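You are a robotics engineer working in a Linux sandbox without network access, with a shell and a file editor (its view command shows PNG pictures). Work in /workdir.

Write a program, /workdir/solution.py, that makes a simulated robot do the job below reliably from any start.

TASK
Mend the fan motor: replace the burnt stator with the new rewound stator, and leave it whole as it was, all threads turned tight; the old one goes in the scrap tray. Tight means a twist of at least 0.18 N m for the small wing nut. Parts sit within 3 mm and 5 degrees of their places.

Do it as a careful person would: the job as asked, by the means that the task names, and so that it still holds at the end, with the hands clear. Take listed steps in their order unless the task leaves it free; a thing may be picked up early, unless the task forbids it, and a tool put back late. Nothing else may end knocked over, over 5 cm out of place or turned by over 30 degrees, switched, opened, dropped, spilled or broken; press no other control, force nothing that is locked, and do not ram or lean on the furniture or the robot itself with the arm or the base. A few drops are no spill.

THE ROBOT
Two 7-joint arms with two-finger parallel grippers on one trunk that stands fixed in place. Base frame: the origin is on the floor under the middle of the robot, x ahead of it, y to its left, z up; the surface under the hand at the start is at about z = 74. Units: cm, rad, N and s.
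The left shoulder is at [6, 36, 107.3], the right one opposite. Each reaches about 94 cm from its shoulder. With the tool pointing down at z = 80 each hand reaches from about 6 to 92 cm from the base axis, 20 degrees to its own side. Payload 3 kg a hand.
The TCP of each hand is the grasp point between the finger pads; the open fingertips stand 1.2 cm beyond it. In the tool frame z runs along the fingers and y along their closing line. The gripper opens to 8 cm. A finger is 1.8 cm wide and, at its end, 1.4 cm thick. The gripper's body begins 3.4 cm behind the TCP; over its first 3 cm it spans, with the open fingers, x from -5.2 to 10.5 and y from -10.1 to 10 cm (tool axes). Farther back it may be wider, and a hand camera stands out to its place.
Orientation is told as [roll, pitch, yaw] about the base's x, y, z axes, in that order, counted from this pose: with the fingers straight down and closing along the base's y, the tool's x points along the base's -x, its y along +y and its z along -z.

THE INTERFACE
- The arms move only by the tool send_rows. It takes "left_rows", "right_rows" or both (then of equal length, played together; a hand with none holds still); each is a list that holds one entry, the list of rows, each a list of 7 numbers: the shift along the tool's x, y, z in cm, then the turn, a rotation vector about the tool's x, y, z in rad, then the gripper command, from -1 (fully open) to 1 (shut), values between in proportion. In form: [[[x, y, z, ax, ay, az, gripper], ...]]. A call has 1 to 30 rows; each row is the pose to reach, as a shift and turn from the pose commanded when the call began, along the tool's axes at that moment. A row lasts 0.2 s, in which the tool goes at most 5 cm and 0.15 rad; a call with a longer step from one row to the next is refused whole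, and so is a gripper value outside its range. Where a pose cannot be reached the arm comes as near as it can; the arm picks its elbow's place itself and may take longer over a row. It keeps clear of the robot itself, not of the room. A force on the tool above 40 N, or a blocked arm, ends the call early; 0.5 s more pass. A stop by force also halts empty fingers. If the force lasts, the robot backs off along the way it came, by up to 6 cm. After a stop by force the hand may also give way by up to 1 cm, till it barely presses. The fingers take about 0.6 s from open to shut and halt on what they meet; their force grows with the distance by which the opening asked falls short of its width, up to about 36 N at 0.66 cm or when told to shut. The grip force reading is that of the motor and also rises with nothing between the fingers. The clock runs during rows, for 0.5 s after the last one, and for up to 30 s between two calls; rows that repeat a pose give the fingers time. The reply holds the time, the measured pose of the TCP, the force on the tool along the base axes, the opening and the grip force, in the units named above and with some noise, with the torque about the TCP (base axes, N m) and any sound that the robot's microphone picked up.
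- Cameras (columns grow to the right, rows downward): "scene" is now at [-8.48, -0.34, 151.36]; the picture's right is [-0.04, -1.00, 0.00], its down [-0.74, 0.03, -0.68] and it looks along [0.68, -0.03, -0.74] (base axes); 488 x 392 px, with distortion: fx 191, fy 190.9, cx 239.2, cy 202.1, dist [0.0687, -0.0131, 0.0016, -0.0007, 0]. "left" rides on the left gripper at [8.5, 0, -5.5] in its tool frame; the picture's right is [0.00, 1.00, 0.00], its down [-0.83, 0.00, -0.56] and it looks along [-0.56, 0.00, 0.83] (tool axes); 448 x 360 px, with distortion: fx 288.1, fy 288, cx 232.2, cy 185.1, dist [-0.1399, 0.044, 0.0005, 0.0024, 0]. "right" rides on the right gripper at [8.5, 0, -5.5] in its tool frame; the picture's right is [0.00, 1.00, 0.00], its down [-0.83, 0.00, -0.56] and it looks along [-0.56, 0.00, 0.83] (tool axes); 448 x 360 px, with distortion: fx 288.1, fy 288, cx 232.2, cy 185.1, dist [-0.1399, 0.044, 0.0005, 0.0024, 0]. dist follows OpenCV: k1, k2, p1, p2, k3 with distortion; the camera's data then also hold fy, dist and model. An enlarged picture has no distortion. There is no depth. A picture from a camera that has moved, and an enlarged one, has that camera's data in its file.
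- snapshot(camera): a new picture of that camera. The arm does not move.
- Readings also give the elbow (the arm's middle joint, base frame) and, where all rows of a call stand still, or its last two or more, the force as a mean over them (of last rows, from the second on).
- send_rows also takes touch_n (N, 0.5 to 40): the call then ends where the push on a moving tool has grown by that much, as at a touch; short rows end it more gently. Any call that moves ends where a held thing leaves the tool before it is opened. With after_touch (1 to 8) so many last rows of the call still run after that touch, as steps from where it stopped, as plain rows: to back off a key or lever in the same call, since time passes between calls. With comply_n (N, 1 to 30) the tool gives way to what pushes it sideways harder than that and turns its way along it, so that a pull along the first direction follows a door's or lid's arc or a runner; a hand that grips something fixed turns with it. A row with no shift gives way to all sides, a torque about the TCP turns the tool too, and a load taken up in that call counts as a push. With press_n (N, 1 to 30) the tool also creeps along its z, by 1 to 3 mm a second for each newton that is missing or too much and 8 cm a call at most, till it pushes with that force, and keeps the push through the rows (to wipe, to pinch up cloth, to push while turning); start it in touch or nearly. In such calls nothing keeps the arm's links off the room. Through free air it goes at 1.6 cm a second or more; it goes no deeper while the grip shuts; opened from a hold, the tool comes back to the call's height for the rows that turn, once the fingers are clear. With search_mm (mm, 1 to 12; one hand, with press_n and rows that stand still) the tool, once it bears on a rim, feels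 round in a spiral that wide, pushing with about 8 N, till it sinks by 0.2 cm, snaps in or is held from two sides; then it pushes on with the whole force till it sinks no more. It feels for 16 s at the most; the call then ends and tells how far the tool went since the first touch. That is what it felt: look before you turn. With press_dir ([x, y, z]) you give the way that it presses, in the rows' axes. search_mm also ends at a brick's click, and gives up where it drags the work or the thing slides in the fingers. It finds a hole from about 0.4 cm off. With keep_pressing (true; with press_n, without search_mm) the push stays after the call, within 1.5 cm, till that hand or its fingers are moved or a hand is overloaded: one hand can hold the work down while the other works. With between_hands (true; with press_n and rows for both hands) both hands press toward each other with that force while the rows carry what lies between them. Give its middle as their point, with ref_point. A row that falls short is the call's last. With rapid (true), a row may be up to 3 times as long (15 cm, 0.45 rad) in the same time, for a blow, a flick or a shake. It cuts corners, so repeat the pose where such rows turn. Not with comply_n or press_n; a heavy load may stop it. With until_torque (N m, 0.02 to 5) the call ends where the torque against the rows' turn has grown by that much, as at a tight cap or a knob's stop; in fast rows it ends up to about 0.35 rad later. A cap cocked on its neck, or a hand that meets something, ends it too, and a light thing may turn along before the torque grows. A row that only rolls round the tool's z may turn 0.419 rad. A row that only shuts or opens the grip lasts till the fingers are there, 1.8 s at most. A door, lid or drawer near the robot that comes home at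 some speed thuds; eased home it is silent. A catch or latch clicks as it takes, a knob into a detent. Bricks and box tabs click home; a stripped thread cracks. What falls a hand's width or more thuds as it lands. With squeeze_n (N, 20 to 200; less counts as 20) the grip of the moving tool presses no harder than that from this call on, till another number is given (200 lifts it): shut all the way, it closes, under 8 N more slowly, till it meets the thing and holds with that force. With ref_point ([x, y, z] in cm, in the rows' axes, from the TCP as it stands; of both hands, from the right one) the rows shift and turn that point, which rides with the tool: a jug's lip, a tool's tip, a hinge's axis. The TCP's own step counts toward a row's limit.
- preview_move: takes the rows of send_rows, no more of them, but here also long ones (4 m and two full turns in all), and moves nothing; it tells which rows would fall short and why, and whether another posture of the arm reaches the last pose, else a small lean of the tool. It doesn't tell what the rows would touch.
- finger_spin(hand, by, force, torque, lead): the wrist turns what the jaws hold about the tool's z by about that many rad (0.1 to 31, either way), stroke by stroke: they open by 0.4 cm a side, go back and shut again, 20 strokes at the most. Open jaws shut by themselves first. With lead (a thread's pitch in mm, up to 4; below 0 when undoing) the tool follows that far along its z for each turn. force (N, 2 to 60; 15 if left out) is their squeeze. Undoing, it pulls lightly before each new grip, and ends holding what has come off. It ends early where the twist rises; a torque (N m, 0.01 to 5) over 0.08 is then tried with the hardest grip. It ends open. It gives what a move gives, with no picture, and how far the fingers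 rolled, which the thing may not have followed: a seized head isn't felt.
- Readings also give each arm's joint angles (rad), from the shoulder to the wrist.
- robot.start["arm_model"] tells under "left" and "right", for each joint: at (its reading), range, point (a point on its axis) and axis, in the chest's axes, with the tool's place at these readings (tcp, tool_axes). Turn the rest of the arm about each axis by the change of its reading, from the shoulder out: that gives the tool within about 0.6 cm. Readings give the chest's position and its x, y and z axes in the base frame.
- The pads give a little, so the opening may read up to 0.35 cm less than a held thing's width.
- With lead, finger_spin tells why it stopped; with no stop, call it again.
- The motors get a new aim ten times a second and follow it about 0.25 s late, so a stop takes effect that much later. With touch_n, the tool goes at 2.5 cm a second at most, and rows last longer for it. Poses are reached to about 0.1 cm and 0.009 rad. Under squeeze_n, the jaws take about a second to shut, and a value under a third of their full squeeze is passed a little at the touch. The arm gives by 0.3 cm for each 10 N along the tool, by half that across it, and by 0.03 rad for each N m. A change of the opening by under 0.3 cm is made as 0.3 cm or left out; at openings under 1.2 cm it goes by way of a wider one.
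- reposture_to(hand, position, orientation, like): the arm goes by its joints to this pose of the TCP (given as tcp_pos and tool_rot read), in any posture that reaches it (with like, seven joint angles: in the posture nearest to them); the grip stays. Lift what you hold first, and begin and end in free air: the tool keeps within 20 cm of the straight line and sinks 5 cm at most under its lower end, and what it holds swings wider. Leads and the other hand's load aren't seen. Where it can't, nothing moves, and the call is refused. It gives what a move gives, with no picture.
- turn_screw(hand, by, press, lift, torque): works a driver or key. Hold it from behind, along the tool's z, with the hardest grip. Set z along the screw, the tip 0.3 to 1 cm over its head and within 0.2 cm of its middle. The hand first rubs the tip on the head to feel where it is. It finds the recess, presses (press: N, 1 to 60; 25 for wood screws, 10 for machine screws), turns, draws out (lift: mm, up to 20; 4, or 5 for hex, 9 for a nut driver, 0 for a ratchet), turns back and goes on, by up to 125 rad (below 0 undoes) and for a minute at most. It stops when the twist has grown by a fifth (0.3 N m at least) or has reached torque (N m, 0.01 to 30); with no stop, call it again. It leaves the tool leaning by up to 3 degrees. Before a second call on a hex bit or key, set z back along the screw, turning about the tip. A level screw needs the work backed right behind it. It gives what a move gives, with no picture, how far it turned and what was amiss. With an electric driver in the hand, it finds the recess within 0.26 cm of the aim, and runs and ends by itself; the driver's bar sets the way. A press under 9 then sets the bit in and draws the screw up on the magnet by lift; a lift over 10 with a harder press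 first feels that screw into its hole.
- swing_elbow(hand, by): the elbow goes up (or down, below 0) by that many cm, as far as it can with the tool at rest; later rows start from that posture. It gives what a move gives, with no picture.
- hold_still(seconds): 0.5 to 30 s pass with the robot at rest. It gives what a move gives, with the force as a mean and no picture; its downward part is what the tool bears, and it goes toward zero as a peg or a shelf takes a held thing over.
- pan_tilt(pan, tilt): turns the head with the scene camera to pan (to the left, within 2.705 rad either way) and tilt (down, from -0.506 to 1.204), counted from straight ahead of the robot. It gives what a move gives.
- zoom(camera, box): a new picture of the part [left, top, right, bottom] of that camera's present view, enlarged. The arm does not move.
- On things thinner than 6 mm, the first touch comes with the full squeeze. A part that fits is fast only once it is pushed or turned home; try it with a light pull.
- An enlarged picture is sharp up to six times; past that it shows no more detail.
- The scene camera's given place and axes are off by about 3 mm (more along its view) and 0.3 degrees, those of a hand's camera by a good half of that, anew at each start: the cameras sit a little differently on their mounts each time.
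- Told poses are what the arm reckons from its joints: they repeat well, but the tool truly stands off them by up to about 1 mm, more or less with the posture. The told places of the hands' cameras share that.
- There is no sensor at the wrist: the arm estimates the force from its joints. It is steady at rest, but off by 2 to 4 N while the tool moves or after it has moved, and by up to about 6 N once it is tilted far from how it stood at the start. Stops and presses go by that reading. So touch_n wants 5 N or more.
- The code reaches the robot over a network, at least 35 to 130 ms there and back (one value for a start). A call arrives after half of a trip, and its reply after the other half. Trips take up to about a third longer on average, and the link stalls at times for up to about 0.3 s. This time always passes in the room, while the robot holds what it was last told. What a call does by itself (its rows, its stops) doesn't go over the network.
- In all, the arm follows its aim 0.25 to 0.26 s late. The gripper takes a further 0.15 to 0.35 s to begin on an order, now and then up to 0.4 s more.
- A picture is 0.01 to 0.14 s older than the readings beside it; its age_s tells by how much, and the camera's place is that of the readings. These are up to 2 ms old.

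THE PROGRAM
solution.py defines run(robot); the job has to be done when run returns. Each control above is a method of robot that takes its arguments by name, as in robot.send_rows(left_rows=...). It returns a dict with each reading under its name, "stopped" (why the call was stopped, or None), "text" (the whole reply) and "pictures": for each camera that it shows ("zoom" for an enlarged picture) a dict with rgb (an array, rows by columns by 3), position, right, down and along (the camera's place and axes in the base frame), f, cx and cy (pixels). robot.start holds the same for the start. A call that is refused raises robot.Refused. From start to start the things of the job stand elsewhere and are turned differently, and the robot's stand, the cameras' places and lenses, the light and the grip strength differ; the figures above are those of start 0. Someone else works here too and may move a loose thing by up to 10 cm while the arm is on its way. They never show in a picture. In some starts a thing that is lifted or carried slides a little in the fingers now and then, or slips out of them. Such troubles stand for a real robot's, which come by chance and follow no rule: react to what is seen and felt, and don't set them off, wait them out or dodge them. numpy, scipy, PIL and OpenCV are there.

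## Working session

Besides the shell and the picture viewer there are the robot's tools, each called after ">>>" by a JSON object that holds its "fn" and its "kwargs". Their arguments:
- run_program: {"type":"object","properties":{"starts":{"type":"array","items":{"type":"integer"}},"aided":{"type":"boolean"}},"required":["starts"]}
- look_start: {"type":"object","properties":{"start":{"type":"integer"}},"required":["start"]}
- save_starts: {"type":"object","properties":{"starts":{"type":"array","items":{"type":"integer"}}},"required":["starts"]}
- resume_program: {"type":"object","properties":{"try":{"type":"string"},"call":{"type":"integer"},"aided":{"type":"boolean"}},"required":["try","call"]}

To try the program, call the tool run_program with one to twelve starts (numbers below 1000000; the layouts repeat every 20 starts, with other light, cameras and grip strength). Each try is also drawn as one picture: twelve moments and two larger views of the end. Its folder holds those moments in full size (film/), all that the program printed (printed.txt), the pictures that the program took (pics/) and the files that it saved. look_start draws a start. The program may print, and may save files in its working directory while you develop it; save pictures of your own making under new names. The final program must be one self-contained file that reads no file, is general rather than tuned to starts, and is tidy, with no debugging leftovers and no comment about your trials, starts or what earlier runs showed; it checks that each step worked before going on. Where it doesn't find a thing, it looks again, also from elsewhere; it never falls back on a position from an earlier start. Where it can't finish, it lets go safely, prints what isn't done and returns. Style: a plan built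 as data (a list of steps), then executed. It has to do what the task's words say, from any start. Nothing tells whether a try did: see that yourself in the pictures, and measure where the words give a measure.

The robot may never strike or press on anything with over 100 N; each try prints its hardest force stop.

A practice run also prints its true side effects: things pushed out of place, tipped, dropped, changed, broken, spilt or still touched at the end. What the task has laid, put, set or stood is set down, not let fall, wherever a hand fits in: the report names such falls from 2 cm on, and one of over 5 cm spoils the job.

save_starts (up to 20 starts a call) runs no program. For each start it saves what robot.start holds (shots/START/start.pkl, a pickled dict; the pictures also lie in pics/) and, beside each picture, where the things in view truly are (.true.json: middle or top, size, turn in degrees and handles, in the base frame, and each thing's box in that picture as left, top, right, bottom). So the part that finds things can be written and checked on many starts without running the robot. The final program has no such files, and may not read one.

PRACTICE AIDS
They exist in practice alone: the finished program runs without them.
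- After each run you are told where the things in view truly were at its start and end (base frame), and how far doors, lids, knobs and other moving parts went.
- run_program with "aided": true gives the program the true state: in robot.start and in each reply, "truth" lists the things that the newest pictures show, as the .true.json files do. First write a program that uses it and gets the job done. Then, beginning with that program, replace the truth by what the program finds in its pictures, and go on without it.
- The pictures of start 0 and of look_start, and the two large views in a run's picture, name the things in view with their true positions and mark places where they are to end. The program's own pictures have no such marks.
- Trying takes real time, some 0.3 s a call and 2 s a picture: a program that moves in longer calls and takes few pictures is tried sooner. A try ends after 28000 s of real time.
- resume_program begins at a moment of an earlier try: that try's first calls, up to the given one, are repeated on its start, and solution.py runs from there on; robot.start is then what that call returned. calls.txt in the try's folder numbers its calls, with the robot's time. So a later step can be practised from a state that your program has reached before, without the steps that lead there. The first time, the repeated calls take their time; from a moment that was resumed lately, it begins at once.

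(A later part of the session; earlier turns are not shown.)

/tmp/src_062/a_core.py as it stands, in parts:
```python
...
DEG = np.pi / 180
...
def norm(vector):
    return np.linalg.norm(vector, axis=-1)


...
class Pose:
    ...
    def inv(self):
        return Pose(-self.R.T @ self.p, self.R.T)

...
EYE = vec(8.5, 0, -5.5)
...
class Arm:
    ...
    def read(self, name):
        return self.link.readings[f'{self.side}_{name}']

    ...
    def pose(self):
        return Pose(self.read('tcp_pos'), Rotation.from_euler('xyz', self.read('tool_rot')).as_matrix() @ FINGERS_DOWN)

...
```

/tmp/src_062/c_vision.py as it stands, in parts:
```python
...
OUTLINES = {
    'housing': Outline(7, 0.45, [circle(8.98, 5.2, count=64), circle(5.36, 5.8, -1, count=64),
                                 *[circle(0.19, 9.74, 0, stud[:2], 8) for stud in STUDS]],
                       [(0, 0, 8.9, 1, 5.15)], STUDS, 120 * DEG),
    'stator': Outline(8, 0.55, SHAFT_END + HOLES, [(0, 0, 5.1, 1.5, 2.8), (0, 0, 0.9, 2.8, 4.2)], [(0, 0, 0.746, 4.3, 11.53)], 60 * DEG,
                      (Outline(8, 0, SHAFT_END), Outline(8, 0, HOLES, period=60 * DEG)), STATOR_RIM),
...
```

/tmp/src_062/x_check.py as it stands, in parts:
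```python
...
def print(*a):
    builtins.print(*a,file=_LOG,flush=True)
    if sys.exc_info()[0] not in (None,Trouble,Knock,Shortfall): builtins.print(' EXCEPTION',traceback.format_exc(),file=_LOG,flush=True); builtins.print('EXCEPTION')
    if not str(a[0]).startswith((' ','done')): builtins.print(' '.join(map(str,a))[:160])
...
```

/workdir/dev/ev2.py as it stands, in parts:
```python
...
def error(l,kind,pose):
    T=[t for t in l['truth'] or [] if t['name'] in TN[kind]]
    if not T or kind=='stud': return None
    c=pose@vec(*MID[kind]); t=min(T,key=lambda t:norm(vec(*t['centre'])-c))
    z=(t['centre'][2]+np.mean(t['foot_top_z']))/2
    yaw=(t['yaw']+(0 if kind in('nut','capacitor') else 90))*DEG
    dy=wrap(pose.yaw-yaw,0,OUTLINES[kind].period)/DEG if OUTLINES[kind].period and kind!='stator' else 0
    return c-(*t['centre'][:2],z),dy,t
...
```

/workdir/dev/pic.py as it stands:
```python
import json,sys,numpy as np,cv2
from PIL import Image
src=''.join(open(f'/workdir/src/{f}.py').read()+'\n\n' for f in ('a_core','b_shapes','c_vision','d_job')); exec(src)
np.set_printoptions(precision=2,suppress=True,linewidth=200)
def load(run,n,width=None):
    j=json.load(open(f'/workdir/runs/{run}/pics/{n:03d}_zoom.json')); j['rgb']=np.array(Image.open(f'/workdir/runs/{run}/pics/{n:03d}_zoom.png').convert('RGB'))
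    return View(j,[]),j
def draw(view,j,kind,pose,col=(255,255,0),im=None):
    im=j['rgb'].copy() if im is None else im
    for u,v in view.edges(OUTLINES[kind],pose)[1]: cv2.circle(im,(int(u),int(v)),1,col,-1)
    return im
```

View /tmp/m.png

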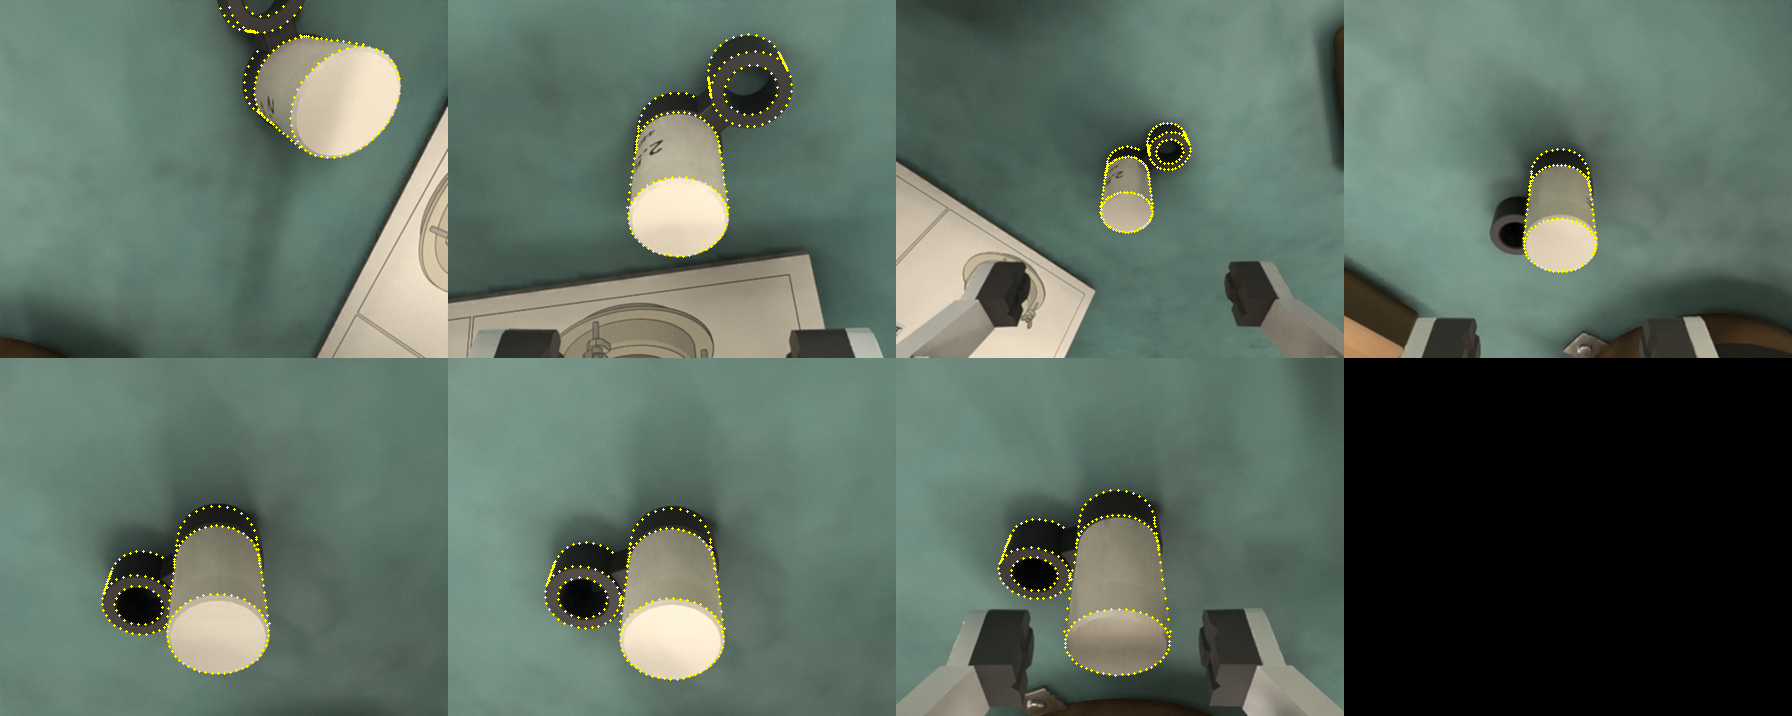

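```bash
cd /workdir; cat > /tmp/t2.py <<'EOF'
exec(open('/workdir/dev/pic.py').read())
M=np.array([[0,1,0],[-.83,0,-.56],[-.56,0,.83]]).T
O=OUTLINES['capacitor']
for n in (1112,1124,1133,1137,1151,1160,1168,1177,1187,1191,1203,1213,1221,1234,1244,1251,1261,1268,1277,1289,1296,1303,1314):
    v,j=load('062_start142',n); R=v.pose.R@np.linalg.inv(M); R=Rotation.from_matrix(R).as_matrix(); h=Pose(v.pose.p-R@EYE,R)
    print(n,h.p,'yaw',round(h.yaw/DEG),'lean',round(np.arcsin(R[2,0])/DEG))
EOF
python /tmp/t2.py; grep -h "measure capacitor" runs/06[01]*/log.txt runs/05*/log.txt 2>/dev/null | awk '{print $7}' | sort -n | awk '{a[NR]=$1} END{print NR; for(i=0;i<=20;i++) printf "%s ", a[int(1+(NR-1)*i/20)]; print ""}'; grep -l "ODD capacitor" runs/*/log.txt | tr '\n' ' '; cat dev/topple.py
```

```text
1112 [59.7  23.22 82.12] yaw -77 lean -30
1124 [59.68 23.24 78.44] yaw -77 lean -31
1133 [ 63.25 -10.67  84.08] yaw -90 lean 24
1137 [60.85 -7.78 82.15] yaw -54 lean 20
1151 [60.79 -7.78 78.25] yaw 127 lean 0
1160 [ 40.77 -27.51  83.37] yaw 135 lean -40
1168 [ 39.38 -26.43  82.11] yaw -36 lean -30
1177 [ 39.24 -26.41  78.46] yaw -37 lean -30
1187 [ 60.42 -10.72  83.98] yaw -90 lean 25
1191 [59.1  -7.85 82.12] yaw -65 lean 20
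1203 [59.11 -7.9  78.46] yaw -65 lean 20
1213 [ 40.75 -27.42  83.41] yaw 90 lean 60
1221 [ 40.69 -29.69  81.89] yaw 103 lean -30
1234 [ 40.6  -29.79  78.53] yaw 102 lean -30
1244 [ 40.8  -27.62  83.83] yaw -90 lean 60
1251 [ 40.74 -27.12  84.67] yaw 2 lean 0
1261 [ 40.73 -27.57  80.95] yaw -5 lean 0
1268 [ 43.54 -27.5   83.93] yaw 0 lean 0
1277 [ 43.56 -27.55  84.31] yaw 90 lean 0
1289 [ 43.78 -27.72  80.89] yaw 88 lean 0
1296 [ 40.79 -27.51  83.93] yaw 90 lean 0
1303 [ 40.87 -27.52  84.39] yaw 17 lean 0
1314 [ 40.61 -27.46  80.87] yaw 69 lean 0
769
0.07 0.24 0.26 0.28 0.30 0.31 0.32 0.34 0.37 0.40 0.45 0.53 0.68 0.71 0.73 0.76 0.79 0.81 0.82 0.84 0.86 
runs/039_start60/log.txt runs/039_start62/log.txt runs/039_start66/log.txt runs/060_start113/log.txt def topple(job,name,near=0):
    t=job.things[name]
    if not LAST['dropped']:
        if t.pose.tilt>5*DEG or LAST.get('once'): job.take_off(name,200)
        LAST['once']=1
        arm,hold,_=job.approach(t,job.spots); job.pick_up(arm,t,hold); C=job.housing.pose.p; T=job.terrain(0.6)
        for _ in range(3000):
            p=C+vec(RNG.uniform(-12,14),RNG.uniform(14,34)*arm.sign,0); yaw=RNG.uniform(-150,150)*DEG; s=RNG.choice([-1,1])
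            d=s*toward(yaw); rim=p+5.2*d+up(1.5); hinge=np.cross(up(1),d); h=arm.hold.p[2]; path=[]
            for a in np.arange(0,106,7)*DEG:
                q=rim+spin(a*hinge)@(-5.2*d+up(h-1.5))-up(1.5*min(a/(18*DEG),1)); path.append(hand_pose(q,yaw,s*min(a,(45 if s>0 else 30)*DEG)))
            disc=np.vstack([upright(p+k*d)@t.underside() for k in (0,5)]+[p+k*d for k in range(17)])
            if T.under(disc).max()>job.table or at_cells(job.room,disc).min()<5: continue
            if any(T.clearance(q,hand_points(5))<0 or job.effort(arm,q)==np.inf for q in path): continue
            if job.reaches(arm,[path[0].moved(up(8)),path[0],path[5],path[-1]]): break
        else: raise SystemError('no topple')
        job.travel(arm,path[0].moved(up(1.5))); job.touch_down(arm,path[0]); arm.load=None; LAST['dropped']=True
        arm.follow(path,1.0,slack=3); arm.set_fingers(4); arm.shift(-5*arm.pose.R[:,2]+2*d); arm.shift(up(12)); arm.set_fingers(8)
        t.pose=upright(p+5*d+up(5)); print(' INJECTED topple',truth_near(job,t),'dir',d)
        job.find(t)
    if near:
        keep=Bench.odd_grips; Bench.odd_grips=lambda self,thing: self.rim_grips(thing)
        try:
            if t.pose.tilt>100*DEG: job.set_right(t)
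        finally: Bench.odd_grips=keep
    job.way_for(t,job.spots); job.inspect(t); print(' RIGHTED',truth_near(job,t))
STEPS=PLAN[:4]+[(topple,'rewound stator',k) for k in (0,1,0,1)]
```

```bash
cd /workdir; cat dev/lk.py dev/redo.py dev/nut_test.py | cut -c1-260; ls runs/*/looks.pkl | wc -l; nproc; df -h /workdir | tail -1
```

```text
"""lk.py run idx... : draw recorded looks with their fits"""
import sys
exec(open('/workdir/dev/data.py').read())
def getview(l):
    pic=dict(l['pic'],rgb=cv2.imdecode(l['pic']['rgb'],1))
    v=View(pic,[(Pose(p,R),s) for p,R,s in l['screens']]); v.pose.p=l['eye']; return v
if __name__=='__main__':
    ims=[]; run=None
    for a in sys.argv[1:]:
        if 'start' in a: run=a; L=load(run); continue
        l=L[int(a)]; v=getview(l)
        ims.append(overlay(v,OUTLINES.get(l.get('kind')),Pose(l['p'],l['R']) if 'kind' in l else None,f"{run[4:]} {a} {l.get('kind','')} {l.get('score',0):.2f}",sc=float(os.environ.get('SC',1)),gain=1.0,col=(0,255,0) if l.get('ok') else (0,0,255)))
    sheet(ims,int(os.environ.get('COLS',3)),'/tmp/lk.png')
"""re-run recorded looks with the present vision code and draw them: redo.py run idx..."""
exec(open('/workdir/dev/ev2.py').read().split("\nif __name__")[0])
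ims=[]
for a in sys.argv[1:]:
    if 'start' in a: run=a; L=load(run); continue
    l=L[int(a)]; v=getview(l); kind=l['kind']; O=OUTLINES[kind]; t0=time.time()
    if l['tag']=='spot': s,p=scan(v,O,*l['args'][:2],SHAPES[kind].rests)
    else:
        sp=spread_of(l['args'][1])
        if kind=='stator': sp.yaw=30*DEG
        s,p=locate(v,O,Pose(*l['args'][0]),sp)
    e=error(l,kind,p)
    print(run,a,l['tag'],kind,f"{s:.2f} (was {l['score']:.2f}) p={p.p} tilt {p.tilt/DEG:.1f} axis {p.R[:,2]} {time.time()-t0:.1f}s",e and (e[0],e[2]['tilt']))
    ims.append(overlay(v,O,p,f"{run[4:]} {a} {s:.2f}",sc=float(os.environ.get('SC',1)),gain=1.2,col=(0,255,0) if s>O.least else (0,0,255)))
sheet(ims,int(os.environ.get('COLS',3)),'/tmp/lk.png')
def tumble(job,name):
    t=job.things[name]
    if not LAST['dropped']:
        arm,hold,_=job.approach(t,job.spots); job.pick_up(arm,t,hold); P=job.free_points(t); T=job.terrain(1.5)
        for _ in range(500):
            p=P[RNG.integers(60)][1]; q=hand_pose(p+up(RNG.uniform(2.5,6)),RNG.uniform(-150,150)*DEG,RNG.uniform(52,75)*DEG)
            if T.clearance(q,hand_points(8))>0 and job.effort(arm,q)<np.inf and job.reaches(arm,[q.moved(up(8)),q]): break
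        else: raise SystemError('no tumble')
        job.travel(arm,q); arm.load=None; LAST['dropped']=True; arm.set_fingers(5); arm.shift(up(6)); arm.set_fingers(8)
        t.pose=upright(p); print(' INJECTED tumble',[x for x in truth_near(job,t) if x[0][2]<4])
        job.find(t)
    job.way_for(t,job.spots); job.inspect(t); print(' RIGHTED',[x for x in truth_near(job,t) if x[0][2]<4])
STEPS=PLAN[:7]+[PLAN[11]]+[(tumble,'second nut')]*6
163
2
/dev/vda        252G   20G   62G  25% /
```

```bash
cd /workdir; cat dev/data.py | cut -c1-220; sed -n 1,40p dev/ev2.py | cut -c1-240
```

```text
"""recorded looks with true poses"""
import sys,pickle,numpy as np,cv2,os
sys.path.insert(0,'/workdir')
_src=''.join(open(f'/workdir/src/{n}.py').read() for n in ('a_core','b_shapes','c_vision') if os.path.exists(f'/workdir/src/{n}.py'))
exec(compile(_src,'src','exec'))
NAMES={'housing':'motor housing','capacitor':'clip-on capacitor','cover':'top cover','thrust ring':'thrust ring','bearing':'upper bearing','burnt stator':'burnt stator','rewound stator':'rewound stator','tray':'scrap tra
RUNS=[f'028_start{s}' for s in (20,21,22,23,24,25,26,27,29,31,32,33)]+['026_start8','026_start10']
def load(run): return pickle.load(open(f'/workdir/runs/{run}/looks.pkl','rb'))
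def true_pose(truth,name,kind,near):
    c=[t for t in truth if t['name']==NAMES.get(name,'small wing nut')]
    if not c: return None,None
    t=min(c,key=lambda t:norm(vec(*t['centre'])-near.p))
    p=vec(*t['centre']); yaw=(t['yaw']+90)*DEG
    h={'housing':6.0,'stator':5.85,'bearing':.55,'ring':.35,'cover':2.5,'capacitor':2.6,'nut':.9,'tray':1.5,'block':1.3,'leaflet':13.3}[kind]
    p[2]=(p[2]+np.mean(t['foot_top_z']))/2-h
    if kind=='cover': p-=0.93*toward(yaw)
    if kind=='capacitor': yaw-=np.pi/2; p-=1.72*toward(yaw)
    if kind=='nut': yaw=wrap(yaw-np.pi/2,near.yaw,np.pi)
    if kind=='leaflet': p-=9.65*toward(yaw)
    return upright(p,yaw),t
def truth_of(l,name=None):
    name=name or l['name']; k,p,R,m=l['things'][name]
    return true_pose(l['truth'],name,k,Pose(p,R))
def proj(pic,P):
    Q=P-pic['position']; z=Q@pic['along']
    return np.stack([pic['cx']+pic['f']*(Q@pic['right'])/z,pic['cy']+pic['f']*(Q@pic['down'])/z],-1)
def rect(pic,O,U,V,ur,vr,size=480,step=0.5,gain=1.0):
    """the picture laid on the plane O+u*U+v*V, with a grid"""
    k=size/(ur[1]-ur[0]); u=np.arange(size)/k+ur[0]; v=vr[1]-np.arange(int((vr[1]-vr[0])*k))/k
    uv=proj(pic,O+u[None,:,None]*U+v[:,None,None]*V).astype(np.float32)
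    im=cv2.remap(np.ascontiguousarray(pic['rgb'][...,::-1]),uv[...,0],uv[...,1],cv2.INTER_CUBIC); im=np.clip(im*float(gain),0,255).astype(np.uint8)
    for a in np.arange(np.ceil(ur[0]/step),ur[1]/step)*step:
        cv2.putText(im,f'{a:g}',(int((a-ur[0])*k)-6,im.shape[0]-3),0,0.33,(0,255,255))
        for b in np.arange(np.ceil(vr[0]/step),vr[1]/step)*step:
            cv2.drawMarker(im,(int((a-ur[0])*k),int((vr[1]-b)*k)),(0,255,255),cv2.MARKER_CROSS,3); cv2.putText(im,f'{b:g}',(0,int((vr[1]-b)*k)+4),0,0.33,(0,255,255))
    return im
def sheet(ims,cols,out):
    H=max(i.shape[0] for i in ims); W=max(i.shape[1] for i in ims); M=np.zeros((H*((len(ims)+cols-1)//cols),W*cols,3),np.uint8)
    for k,i in enumerate(ims): M[k//cols*H:k//cols*H+i.shape[0],k%cols*W:k%cols*W+i.shape[1]]=i
    cv2.imwrite(out,M)
def screens_of(l,name):
    S=[(Pose(l['p'],l['R']),finger_solids(l['width']))]
    for n,(k,p,R,m) in l['things'].items():
        if n!=name and k in OUTLINES and len(OUTLINES[k].solids): S.append((Pose(p,R),OUTLINES[k].solids))
    return S
def overlay(view,outline,pose,label='',sc=1.0,gain=1.3,col=(0,255,0)):
    im=cv2.resize(np.clip(view.rgb[...,::-1]*gain,0,255).astype(np.uint8),None,fx=sc,fy=sc,interpolation=cv2.INTER_CUBIC if sc>1 else cv2.INTER_AREA).copy()
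    if pose is not None:
        for u,v in view.edges(outline,pose)[1]: cv2.circle(im,(int(((u+.5)*sc-.5)*8),int(((v+.5)*sc-.5)*8)),7,col,-1,cv2.LINE_AA,3)
    cv2.putText(im,label,(3,14),0,0.45,(0,255,255),1); return im
def calibrated(L):
    """offset of each hand's camera from its TCP, in the camera's axes"""
    out={}
    for k in (0,2):
        T=Pose(L[k]['p'],L[k]['R']); V=[View(L[k+j]['pic']) for j in (0,1)]
        V[1].pose=V[0].pose
        O=OUTLINES['fingers']; S=Spread(0.5,0.4,0.01,0)
        s,Q=locate(V[:1],O,T,Spread(0.5,0.01,0.01,0)); ray=Q@vec(.9,-4.8,-.5)-V[0].pose.p; m=Matcher(V[1],O,T.p,0.3)
        s,Q=max(((m.slide(Q.moved(ray*k),1)[0],Q.moved(ray*k)) for k in np.arange(-.07,.07,.004)),key=first)
        Q=fine_fit(V,O,Q,T,S); s=m.slide(Q,0)[0]
        out[L[k]['hand']]=(V[0].pose.R.T@(V[0].pose.p-Q.p),s,V,Q)
    return out
def view_of(l,cal,name=None):
    v=View(l['pic'],screens_of(l,name or l['name'])); v.pose=Pose(l['p']+v.pose.R@cal[l['hand']][0],v.pose.R); return v

def undistorted(pic):
    K=np.array([[pic['f'],0,pic['cx']],[0,pic['fy'],pic['cy']],[0,0,1]]); N=K.copy(); N[1,1]=pic['f']
    return dict(pic,rgb=cv2.undistort(pic['rgb'],K,np.array(pic['dist']),None,N),dist=None)
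"""re-run recorded measures with the present vision code: ev2.py 'run glob' kinds [mode]"""
import sys,glob,time,collections
exec(open('/workdir/dev/lk.py').read().split("if __name__")[0])
np.set_printoptions(precision=2,suppress=True)
TN={'housing':['motor housing'],'capacitor':['clip-on capacitor'],'cover':['top cover'],'ring':['thrust ring'],'bearing':['upper bearing'],'stator':['burnt stator','rewound stator'],'tray':['scrap tray'],'leaflet':['motor leaflet'],'nut':['
MID={'housing':(0,0,6.0),'stator':(0,0,5.85),'bearing':(0,0,.55),'ring':(0,0,.35),'cover':(0.93,0,2.5),'capacitor':(1.72,0,2.6),'nut':(0,0,.9),'tray':(0,0,1.5),'leaflet':(9.65,0,13.3),'stud':(0,0,0)}
def error(l,kind,pose):
    T=[t for t in l['truth'] or [] if t['name'] in TN[kind]]
    if not T or kind=='stud': return None
    c=pose@vec(*MID[kind]); t=min(T,key=lambda t:norm(vec(*t['centre'])-c))
    z=(t['centre'][2]+np.mean(t['foot_top_z']))/2
    yaw=(t['yaw']+(0 if kind in('nut','capacitor') else 90))*DEG
    dy=wrap(pose.yaw-yaw,0,OUTLINES[kind].period)/DEG if OUTLINES[kind].period and kind!='stator' else 0
    return c-(*t['centre'][:2],z),dy,t
def spread_of(d):
    return Spread(d['aside'],d['height'],d['tilt']/DEG,d['yaw']/DEG)
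if __name__=='__main__':
    R=collections.defaultdict(list); kinds=sys.argv[2].split(',')
    for run in sorted(glob.glob('/workdir/runs/'+sys.argv[1])):
        run=os.path.basename(run)
        for k,l in enumerate(load(run)):
            if l['tag']!='measure' or (l['kind'] not in kinds and kinds!=['all']): continue
            kind=l['kind']; g=Pose(*l['args'][0]); sp=spread_of(l['args'][1]); v=getview(l)
            if kind=='stator': sp.yaw=30*DEG
            if len(sys.argv)>3: exec(sys.argv[3])
            t0=time.process_time(); s,p=locate(v,OUTLINES[kind],g,sp); p=levelled(kind,p); dt=time.process_time()-t0
            e=error(l,kind,p)
            if e is None: R[kind].append((s,0,0,0,dt)); continue
            R[kind].append((s,norm(e[0][:2]),abs(e[0][2]),abs(e[1]),dt))
            if norm(e[0])>0.3 or abs(e[1])>3 or s<OUTLINES[kind].least+0.03: print(run,k,kind,f"{s:.2f} (was {l['score']:.2f})",e[0],f"yaw {e[1]:.1f} tt {e[2]['tilt']} aside {sp.aside} h {sp.height} {dt:.1f}s")
    for kind,r in R.items():
        r=np.array(r); print(kind,len(r),'score min/5%/med',np.percentile(r[:,0],[0,5,50]),'xy,z,yaw 50%',np.median(r[:,1:4],0),'95%',np.percentile(r[:,1:4],95,axis=0),f'time {r[:,4].mean():.2f} max {r[:,4].max():.1f}')
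```

```bash
cd /workdir; cat > /tmp/t3.py <<'EOF'
exec(open('/workdir/dev/ev2.py').read().split("\nif __name__")[0])
import pickle
rows=[]
for f in sorted(glob.glob('/workdir/runs/*/looks.pkl')):
    run=f.split('/')[-2]
    if run<'036': continue
    try: L=load(run)
    except Exception as e: continue
    for k,l in enumerate(L):
        if l.get('kind')=='capacitor' and l['pic']['rgb'] is not None:
            l['run']=run; l['k']=k; rows.append(l)
pickle.dump(rows,open('/tmp/cap_looks.pkl','wb'))
print(len(rows),collections.Counter(l['tag'] for l in rows))
for l in rows:
    e=error(l,'capacitor',Pose(l['p'],l['R']))
    l['e']=e
good=[l['score'] for l in rows if l['tag']=='measure' and l['e'] and norm(l['e'][0])<0.35]
print('good',len(good),np.percentile(good,[0,1,2,5,10,50]))
for l in rows:
    e=l['e']; tilt=Pose(l['p'],l['R']).tilt/DEG
    if e and (l['score']>0.46 and norm(e[0])>0.35 and l['k']>32 or norm(e[0])<0.35 and l['score']<0.62 and l['k']>32 or e[2]['tilt']>10):
        print(l['run'],l['k'],l['tag'],l['cam'],f"{l['score']:.2f}",e[0],f"yaw {e[1]:.0f} tilt {tilt:.0f} true {e[2]['tilt']}")
EOF
python /tmp/t3.py | head -120
```

```text
2565 Counter({'measure': 1859, 'spot': 706})
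good 694 [0.36 0.46 0.51 0.62 0.65 0.75]
036_start64 31 measure left 0.27 [-34.58  43.07  86.58] yaw -170 tilt 15 true 92
036_start64 32 spot left 0.21 [-30.31  48.68  82.78] yaw -111 tilt 99 true 92
036_start64 33 spot left 0.16 [-39.75  44.82  82.85] yaw -152 tilt 98 true 92
036_start64 35 spot scene 0.15 [-30.86  97.09  74.16] yaw 35 tilt 89 true 92
036_start64 36 spot scene 0.12 [-19.42  92.04  75.32] yaw 129 tilt 7 true 92
036_start64 37 spot scene 0.14 [-13.42 100.67  73.95] yaw -48 tilt 104 true 92
036_start64 38 spot scene 0.13 [-30.69 105.93  74.32] yaw 157 tilt 88 true 92
036_start64 39 spot scene 0.24 [-10.74  98.73  75.61] yaw 135 tilt 8 true 92
036_start64 40 spot scene 0.23 [-10.7   98.8   75.66] yaw 135 tilt 8 true 92
036_start64 41 spot scene 0.21 [-28.56 -18.5   73.97] yaw -155 tilt 92 true 92
036_start64 42 spot scene 0.19 [-15.95 -19.08  74.11] yaw 94 tilt 86 true 92
036_start64 43 measure scene 0.28 [-34.9   43.29  87.05] yaw 53 tilt 12 true 92
036_start64 44 spot scene 0.15 [-36.43  45.17  82.8 ] yaw 81 tilt 83 true 92
036_start64 45 spot scene 0.18 [-42.06  49.96  84.07] yaw 126 tilt 11 true 92
036_start64 47 measure left 0.00 [-34.97  42.44  87.81] yaw 164 tilt 0 true 92
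036_start64 48 spot left -0.15 [-36.23  51.95  84.06] yaw -76 tilt 0 true 92
036_start64 49 spot left -0.15 [-40.48  49.49  84.06] yaw -76 tilt 0 true 92
036_start64 51 measure left 0.29 [-34.46  42.74  86.89] yaw 131 tilt 2 true 92
036_start64 52 spot left 0.18 [-35.57  45.78  83.91] yaw 39 tilt 177 true 92
036_start64 53 spot left 0.20 [-37.39  49.87  84.03] yaw -86 tilt 9 true 92
036_start64 55 measure left 0.00 [-34.97  42.44  87.81] yaw 164 tilt 0 true 92
036_start64 56 spot left 0.21 [-35.81  50.42  82.8 ] yaw -104 tilt 89 true 92
036_start64 57 spot left 0.21 [-35.85  50.36  82.91] yaw -128 tilt 89 true 92
036_start64 59 measure left 0.12 [-34.84  42.13  87.55] yaw -176 tilt 3 true 92
036_start64 60 spot left 0.19 [-34.51  51.55  82.91] yaw -51 tilt 92 true 92
036_start64 61 spot left 0.25 [-41.23  43.92  82.55] yaw -113 tilt 101 true 92
036_start64 62 measure left 0.04 [-41.82  64.24  82.09] yaw -161 tilt 1 true 92
036_start64 64 measure left 0.22 [-34.35  42.47  86.09] yaw -172 tilt 11 true 92
036_start64 65 spot left 0.21 [-30.32  48.61  82.66] yaw -116 tilt 99 true 92
036_start64 66 spot left 0.16 [-34.43  43.61  84.39] yaw 38 tilt 10 true 92
036_start64 68 spot scene 0.13 [-30.54  97.34  74.14] yaw 16 tilt 90 true 92
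036_start64 69 spot scene 0.15 [-16.96  95.16  74.02] yaw -25 tilt 94 true 92
036_start64 70 spot scene 0.14 [-15.16 105.11  74.12] yaw 175 tilt 92 true 92
036_start64 71 spot scene 0.15 [-30.54 106.09  74.59] yaw 151 tilt 83 true 92
036_start64 72 spot scene 0.24 [-10.94  98.71  75.84] yaw 137 tilt 8 true 92
036_start64 73 spot scene 0.25 [-10.58  98.93  75.56] yaw 134 tilt 8 true 92
036_start64 74 spot scene 0.13 [-25.77 -20.86  73.9 ] yaw 44 tilt 96 true 92
036_start64 75 spot scene 0.18 [-16.2  -18.89  74.27] yaw 97 tilt 86 true 92
036_start64 76 measure scene 0.19 [-35.26  42.64  87.35] yaw -130 tilt 1 true 92
036_start64 77 spot scene 0.19 [-37.12  46.54  84.28] yaw 115 tilt 17 true 92
036_start64 78 spot scene 0.17 [-42.06  49.96  84.08] yaw 126 tilt 11 true 92
036_start64 80 measure left 0.00 [-34.97  42.44  87.81] yaw 164 tilt 0 true 92
036_start64 81 spot left -0.15 [-36.22  51.95  84.06] yaw -76 tilt 0 true 92
036_start64 82 spot left -0.15 [-40.46  49.5   84.06] yaw -76 tilt 0 true 92
036_start64 84 measure left 0.36 [-35.15  43.53  87.1 ] yaw 98 tilt 3 true 92
036_start64 85 spot left 0.19 [-35.42  45.72  83.91] yaw 34 tilt 167 true 92
036_start64 86 spot left 0.20 [-36.05  42.37  84.28] yaw -25 tilt 3 true 92
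036_start64 88 measure left 0.00 [-34.97  42.44  87.81] yaw 164 tilt 0 true 92
036_start64 89 spot left 0.19 [-35.86  50.42  82.87] yaw -116 tilt 89 true 92
036_start64 90 spot left 0.21 [-35.83  50.49  82.87] yaw -110 tilt 89 true 92
036_start64 92 measure left 0.36 [-34.6   41.96  87.63] yaw 117 tilt 13 true 92
036_start64 93 spot left 0.19 [-34.48  51.52  82.86] yaw -61 tilt 92 true 92
036_start64 94 spot left 0.23 [-41.25  43.94  82.55] yaw -112 tilt 101 true 92
036_start64 95 measure left 0.04 [-41.48  64.69  82.02] yaw -167 tilt 0 true 92
036_start64 97 measure left 0.23 [-33.86  43.08  86.87] yaw -161 tilt 15 true 92
036_start64 98 spot left 0.19 [-30.46  48.8   82.57] yaw -87 tilt 100 true 92
036_start64 99 spot left 0.16 [-38.71  45.65  84.07] yaw -41 tilt 6 true 92
036_start64 101 spot scene 0.14 [-30.76  97.32  74.22] yaw 22 tilt 88 true 92
036_start64 102 spot scene 0.15 [-17.9   94.64  74.06] yaw -45 tilt 93 true 92
036_start64 103 spot scene 0.13 [-12.07  99.52  74.32] yaw 26 tilt 93 true 92
036_start64 104 spot scene 0.11 [-26.42 106.86  73.93] yaw -33 tilt 98 true 92
036_start64 105 spot scene 0.25 [-10.54  99.11  75.62] yaw 137 tilt 10 true 92
036_start64 106 spot scene 0.26 [-10.68  98.98  75.65] yaw 136 tilt 8 true 92
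036_start64 107 spot scene 0.13 [-25.82 -20.89  73.86] yaw 42 tilt 97 true 92
036_start64 108 spot scene 0.19 [-16.79 -18.49  74.26] yaw 10 tilt 88 true 92
036_start64 109 measure scene 0.17 [-35.25  42.64  87.34] yaw -130 tilt 1 true 92
036_start64 110 spot scene 0.19 [-37.04  46.74  84.06] yaw 123 tilt 18 true 92
036_start64 111 spot scene 0.18 [-42.16  49.89  83.72] yaw 129 tilt 11 true 92
036_start64 113 measure left 0.00 [-34.97  42.44  87.81] yaw 164 tilt 0 true 92
036_start64 114 spot left -0.15 [-36.23  51.95  84.06] yaw -76 tilt 0 true 92
036_start64 115 spot left -0.15 [-40.48  49.5   84.06] yaw -76 tilt 0 true 92
036_start64 117 measure left 0.29 [-34.6   42.7   86.75] yaw 132 tilt 4 true 92
036_start64 118 spot left 0.13 [-38.1   49.08  84.01] yaw -39 tilt 3 true 92
036_start64 119 spot left 0.20 [-37.23  50.19  83.87] yaw -78 tilt 13 true 92
036_start64 121 measure left 0.00 [-34.97  42.44  87.81] yaw 164 tilt 0 true 92
036_start64 122 spot left 0.20 [-35.63  50.79  82.84] yaw 21 tilt 89 true 92
036_start64 123 spot left 0.22 [-35.89  50.53  82.79] yaw -110 tilt 88 true 92
036_start64 125 measure left 0.37 [-34.81  41.94  87.49] yaw 127 tilt 4 true 92
036_start64 126 spot left 0.19 [-34.51  51.56  82.81] yaw -130 tilt 92 true 92
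036_start64 127 spot left 0.24 [-41.37  44.09  82.59] yaw -88 tilt 101 true 92
036_start64 128 measure left 0.08 [-41.12  65.09  82.03] yaw -178 tilt 1 true 92
036_start64 130 measure left 0.33 [-35.68  42.09  87.88] yaw 129 tilt 7 true 92
036_start64 131 spot left 0.21 [-30.34  48.66  82.71] yaw -115 tilt 99 true 92
036_start64 132 spot left 0.18 [-37.59  45.09  83.97] yaw 7 tilt 16 true 92
036_start64 134 spot scene 0.14 [-30.82  97.02  74.29] yaw 37 tilt 88 true 92
036_start64 135 spot scene 0.13 [-28.62  93.88  74.31] yaw -127 tilt 89 true 92
036_start64 136 spot scene 0.15 [-13.2  100.79  74.01] yaw -52 tilt 98 true 92
036_start64 137 spot scene 0.15 [-30.16 106.17  74.35] yaw 165 tilt 81 true 92
036_start64 138 spot scene 0.24 [-10.64  98.63  75.48] yaw 133 tilt 8 true 92
036_start64 139 spot scene 0.22 [-10.62  98.45  75.56] yaw 126 tilt 12 true 92
036_start64 140 spot scene 0.15 [-30.42 -20.66  74.38] yaw 163 tilt 89 true 92
036_start64 141 spot scene 0.21 [-15.45 -17.83  74.24] yaw -175 tilt 94 true 92
036_start64 142 measure scene 0.27 [-34.88  43.28  87.02] yaw 53 tilt 12 true 92
036_start64 143 spot scene 0.15 [-36.45  45.15  82.8 ] yaw 79 tilt 82 true 92
036_start64 144 spot scene 0.16 [-41.86  49.85  84.03] yaw 125 tilt 5 true 92
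036_start64 146 measure left 0.00 [-34.97  42.44  87.81] yaw 164 tilt 0 true 92
036_start64 147 spot left -0.15 [-36.21  51.94  84.06] yaw -76 tilt 0 true 92
036_start64 148 spot left -0.15 [-40.46  49.49  84.06] yaw -76 tilt 0 true 92
036_start64 150 measure left 0.29 [-35.94  43.51  89.26] yaw 103 tilt 5 true 92
036_start64 151 spot left 0.13 [-35.59  45.78  83.98] yaw 31 tilt 173 true 92
036_start64 152 spot left 0.20 [-36.24  45.59  83.95] yaw -132 tilt 20 true 92
036_start64 154 measure left 0.00 [-34.97  42.44  87.81] yaw 164 tilt 0 true 92
036_start64 155 spot left 0.22 [-35.56  51.03  83.06] yaw -1 tilt 89 true 92
036_start64 156 spot left 0.21 [-35.79  50.5   82.86] yaw -108 tilt 89 true 92
036_start64 158 measure left 0.20 [-35.78  41.55  87.79] yaw 134 tilt 5 true 92
036_start64 159 spot left 0.19 [-36.49  52.46  82.79] yaw -14 tilt 90 true 92
036_start64 160 spot left 0.24 [-41.16  43.85  82.7 ] yaw -158 tilt 103 true 92
036_start64 161 measure left 0.04 [-41.9   64.34  82.17] yaw -162 tilt 1 true 92
036_start64 163 measure left 0.22 [-34.01  42.7   86.04] yaw -154 tilt 11 true 92
036_start64 164 spot left 0.20 [-30.35  48.63  82.73] yaw -115 tilt 99 true 92
036_start64 165 spot left 0.17 [-37.7   45.15  84.04] yaw 7 tilt 14 true 92
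036_start64 167 spot scene 0.12 [-29.21  96.75  74.23] yaw -40 tilt 87 true 92
036_start64 168 spot scene 0.12 [-17.87  92.92  75.33] yaw 134 tilt 3 true 92
036_start64 169 spot scene 0.12 [-15.2  105.47  74.18] yaw 176 tilt 92 true 92
036_start64 170 spot scene 0.14 [-29.88 106.41  74.19] yaw 149 tilt 83 true 92
036_start64 171 spot scene 0.23 [-10.56  98.73  75.7 ] yaw 136 tilt 10 true 92
036_start64 172 spot scene 0.21 [-10.61  98.48  75.63] yaw 127 tilt 6 true 92
036_start64 173 spot scene 0.13 [-30.2  -20.82  74.12] yaw 173 tilt 89 true 92Traceback (most recent call last):
  File "/tmp/t3.py", line 22, in <module>
    print(l['run'],l['k'],l['tag'],l['cam'],f"{l['score']:.2f}",e[0],f"yaw {e[1]:.0f} tilt {tilt:.0f} true {e[2]['tilt']}")
    ~~~~~^^^^^^^^^^^^^^^^^^^^^^^^^^^^^^^^^^^^^^^^^^^^^^^^^^^^^^^^^^^^^^^^^^^^^^^^^^^^^^^^^^^^^^^^^^^^^^^^^^^^^^^^^^^^^^^^^^
BrokenPipeError: [Errno 32] Broken pipe
```

```bash
cd /workdir; cat > /tmp/t4.py <<'EOF'
exec(open('/workdir/dev/ev2.py').read().split("\nif __name__")[0])
rows=pickle.load(open('/tmp/cap_looks.pkl','rb'))
out=[]
for l in rows:
    e=error(l,'capacitor',Pose(l['p'],l['R'])); tilt=Pose(l['p'],l['R']).tilt/DEG
    if e and l['k']>32 and (l['score']>0.46 and (norm(e[0])>0.35 or e[2]['tilt']>10) or norm(e[0])<0.35 and l['score']<0.6):
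        out.append(f"{l['run'][:3]}_{l['run'][9:]} {l['k']} {l['tag'][:4]} {l['cam'][0]} {l['score']:.2f} e={norm(e[0]):.2f} t{tilt:.0f}/{e[2]['tilt']}")
print(len(out)); print(' | '.join(out[:90]))
EOF
python /tmp/t4.py
```

```text
79
036_66 37 meas l 0.61 e=0.18 t91/92 | 036_66 38 meas l 0.81 e=0.14 t91/92 | 036_67 40 spot s 0.60 e=0.38 t92/92 | 036_67 53 meas l 0.61 e=0.16 t94/92 | 036_67 54 meas l 0.58 e=0.24 t95/92 | 036_67 56 spot l 0.49 e=0.17 t92/92 | 036_67 59 meas l 0.59 e=0.17 t94/92 | 036_67 60 meas l 0.67 e=0.19 t91/92 | 036_67 62 spot l 0.80 e=0.35 t2/0 | 036_67 64 meas l 0.58 e=0.11 t1/1 | 036_67 65 meas l 0.59 e=0.17 t2/1 | 036_67 69 meas l 0.59 e=0.11 t1/0 | 038_58 37 meas l 0.60 e=0.11 t4/2 | 039_60 157 spot r 0.53 e=0.24 t93/92 | 039_60 187 spot r 0.52 e=0.06 t93/92 | 039_60 190 spot s 0.51 e=0.98 t92/92 | 039_60 227 spot s 0.49 e=1.02 t92/92 | 039_60 231 spot r 0.60 e=0.32 t91/92 | 039_60 232 spot r 0.51 e=0.71 t83/92 | 039_60 234 spot r 0.63 e=0.17 t94/92 | 039_60 235 meas r 0.61 e=0.14 t94/92 | 039_60 236 meas r 0.56 e=0.41 t92/92 | 039_60 238 spot r 0.81 e=1.48 t1/0 | 039_60 239 meas l 0.83 e=1.72 t1/0 | 039_60 240 meas l 0.84 e=1.93 t1/0 | 039_60 241 meas l 0.84 e=1.91 t1/0 | 039_60 242 meas l 0.75 e=1.94 t2/0 | 039_60 244 spot l 0.82 e=2.10 t1/0 | 039_60 245 meas l 0.49 e=2.36 t1/0 | 039_60 246 meas l 0.52 e=2.28 t1/0 | 039_60 247 meas l 0.47 e=2.36 t2/0 | 039_60 254 meas l 0.49 e=2.26 t1/0 | 039_60 255 meas l 0.48 e=2.48 t1/0 | 039_60 256 meas l 0.52 e=2.60 t1/0 | 039_60 257 meas l 0.51 e=2.41 t1/0 | 039_60 258 meas l 0.52 e=2.56 t1/0 | 039_60 259 meas l 0.53 e=2.45 t1/0 | 039_60 260 meas l 0.49 e=2.55 t1/0 | 039_60 261 meas l 0.53 e=2.39 t1/0 | 039_60 262 meas l 0.49 e=2.30 t1/0 | 039_60 263 meas l 0.46 e=2.14 t2/0 | 039_60 266 meas l 0.47 e=1.68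 t24/0 | 039_62 42 meas l 0.55 e=1.22 t1/0 | 039_62 238 meas l 0.63 e=0.82 t3/0 | 039_62 239 meas l 0.54 e=0.47 t1/0 | 039_62 242 spot l 0.62 e=0.11 t92/92 | 039_62 243 meas l 0.61 e=0.47 t94/92 | 039_62 244 meas l 0.72 e=0.32 t91/92 | 039_64 174 spot l 0.49 e=2.87 t94/92 | 039_64 178 spot l 0.45 e=0.31 t94/92 | 039_64 181 spot l 0.44 e=0.31 t94/92 | 039_64 227 spot r 0.46 e=0.22 t84/92 | 039_66 118 spot l 0.56 e=1.98 t3/92 | 039_66 137 spot l 0.57 e=0.17 t87/92 | 039_66 150 meas l 0.60 e=0.11 t89/92 | 039_66 155 spot l 0.46 e=0.33 t82/92 | 039_66 159 spot l 0.47 e=2.46 t10/92 | 039_66 160 spot l 0.46 e=0.30 t81/92 | 039_66 174 spot l 0.48 e=1.23 t15/92 | 039_66 177 spot l 0.47 e=0.97 t100/92 | 039_66 178 spot l 0.49 e=1.31 t8/92 | 039_66 192 spot s 0.51 e=0.37 t92/92 | 039_66 201 spot s 0.50 e=0.98 t85/92 | 039_66 202 spot s 0.52 e=0.50 t92/92 | 039_66 203 spot s 0.46 e=0.88 t89/92 | 039_66 215 meas l 0.47 e=0.08 t93/92 | 039_66 216 meas l 0.54 e=0.11 t93/92 | 039_66 217 meas l 0.51 e=0.06 t93/92 | 039_66 218 meas l 0.52 e=0.06 t93/92 | 039_67 44 spot l 0.86 e=0.41 t1/0 | 039_67 103 spot l 0.58 e=1.37 t2/0 | 039_67 104 spot l 0.62 e=0.61 t1/0 | 039_67 146 spot l 0.68 e=0.54 t1/0 | 051_61 39 spot l 0.84 e=0.44 t0/0 | 054_107 43 meas l 0.74 e=0.43 t2/3 | 055_68 132 meas l 0.85 e=0.45 t0/0 | 055_68 135 meas l 0.85 e=0.61 t1/0 | 056_75 94 meas l 0.82 e=0.43 t0/0 | 061_130 228 spot l 0.85 e=0.46 t1/0
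```

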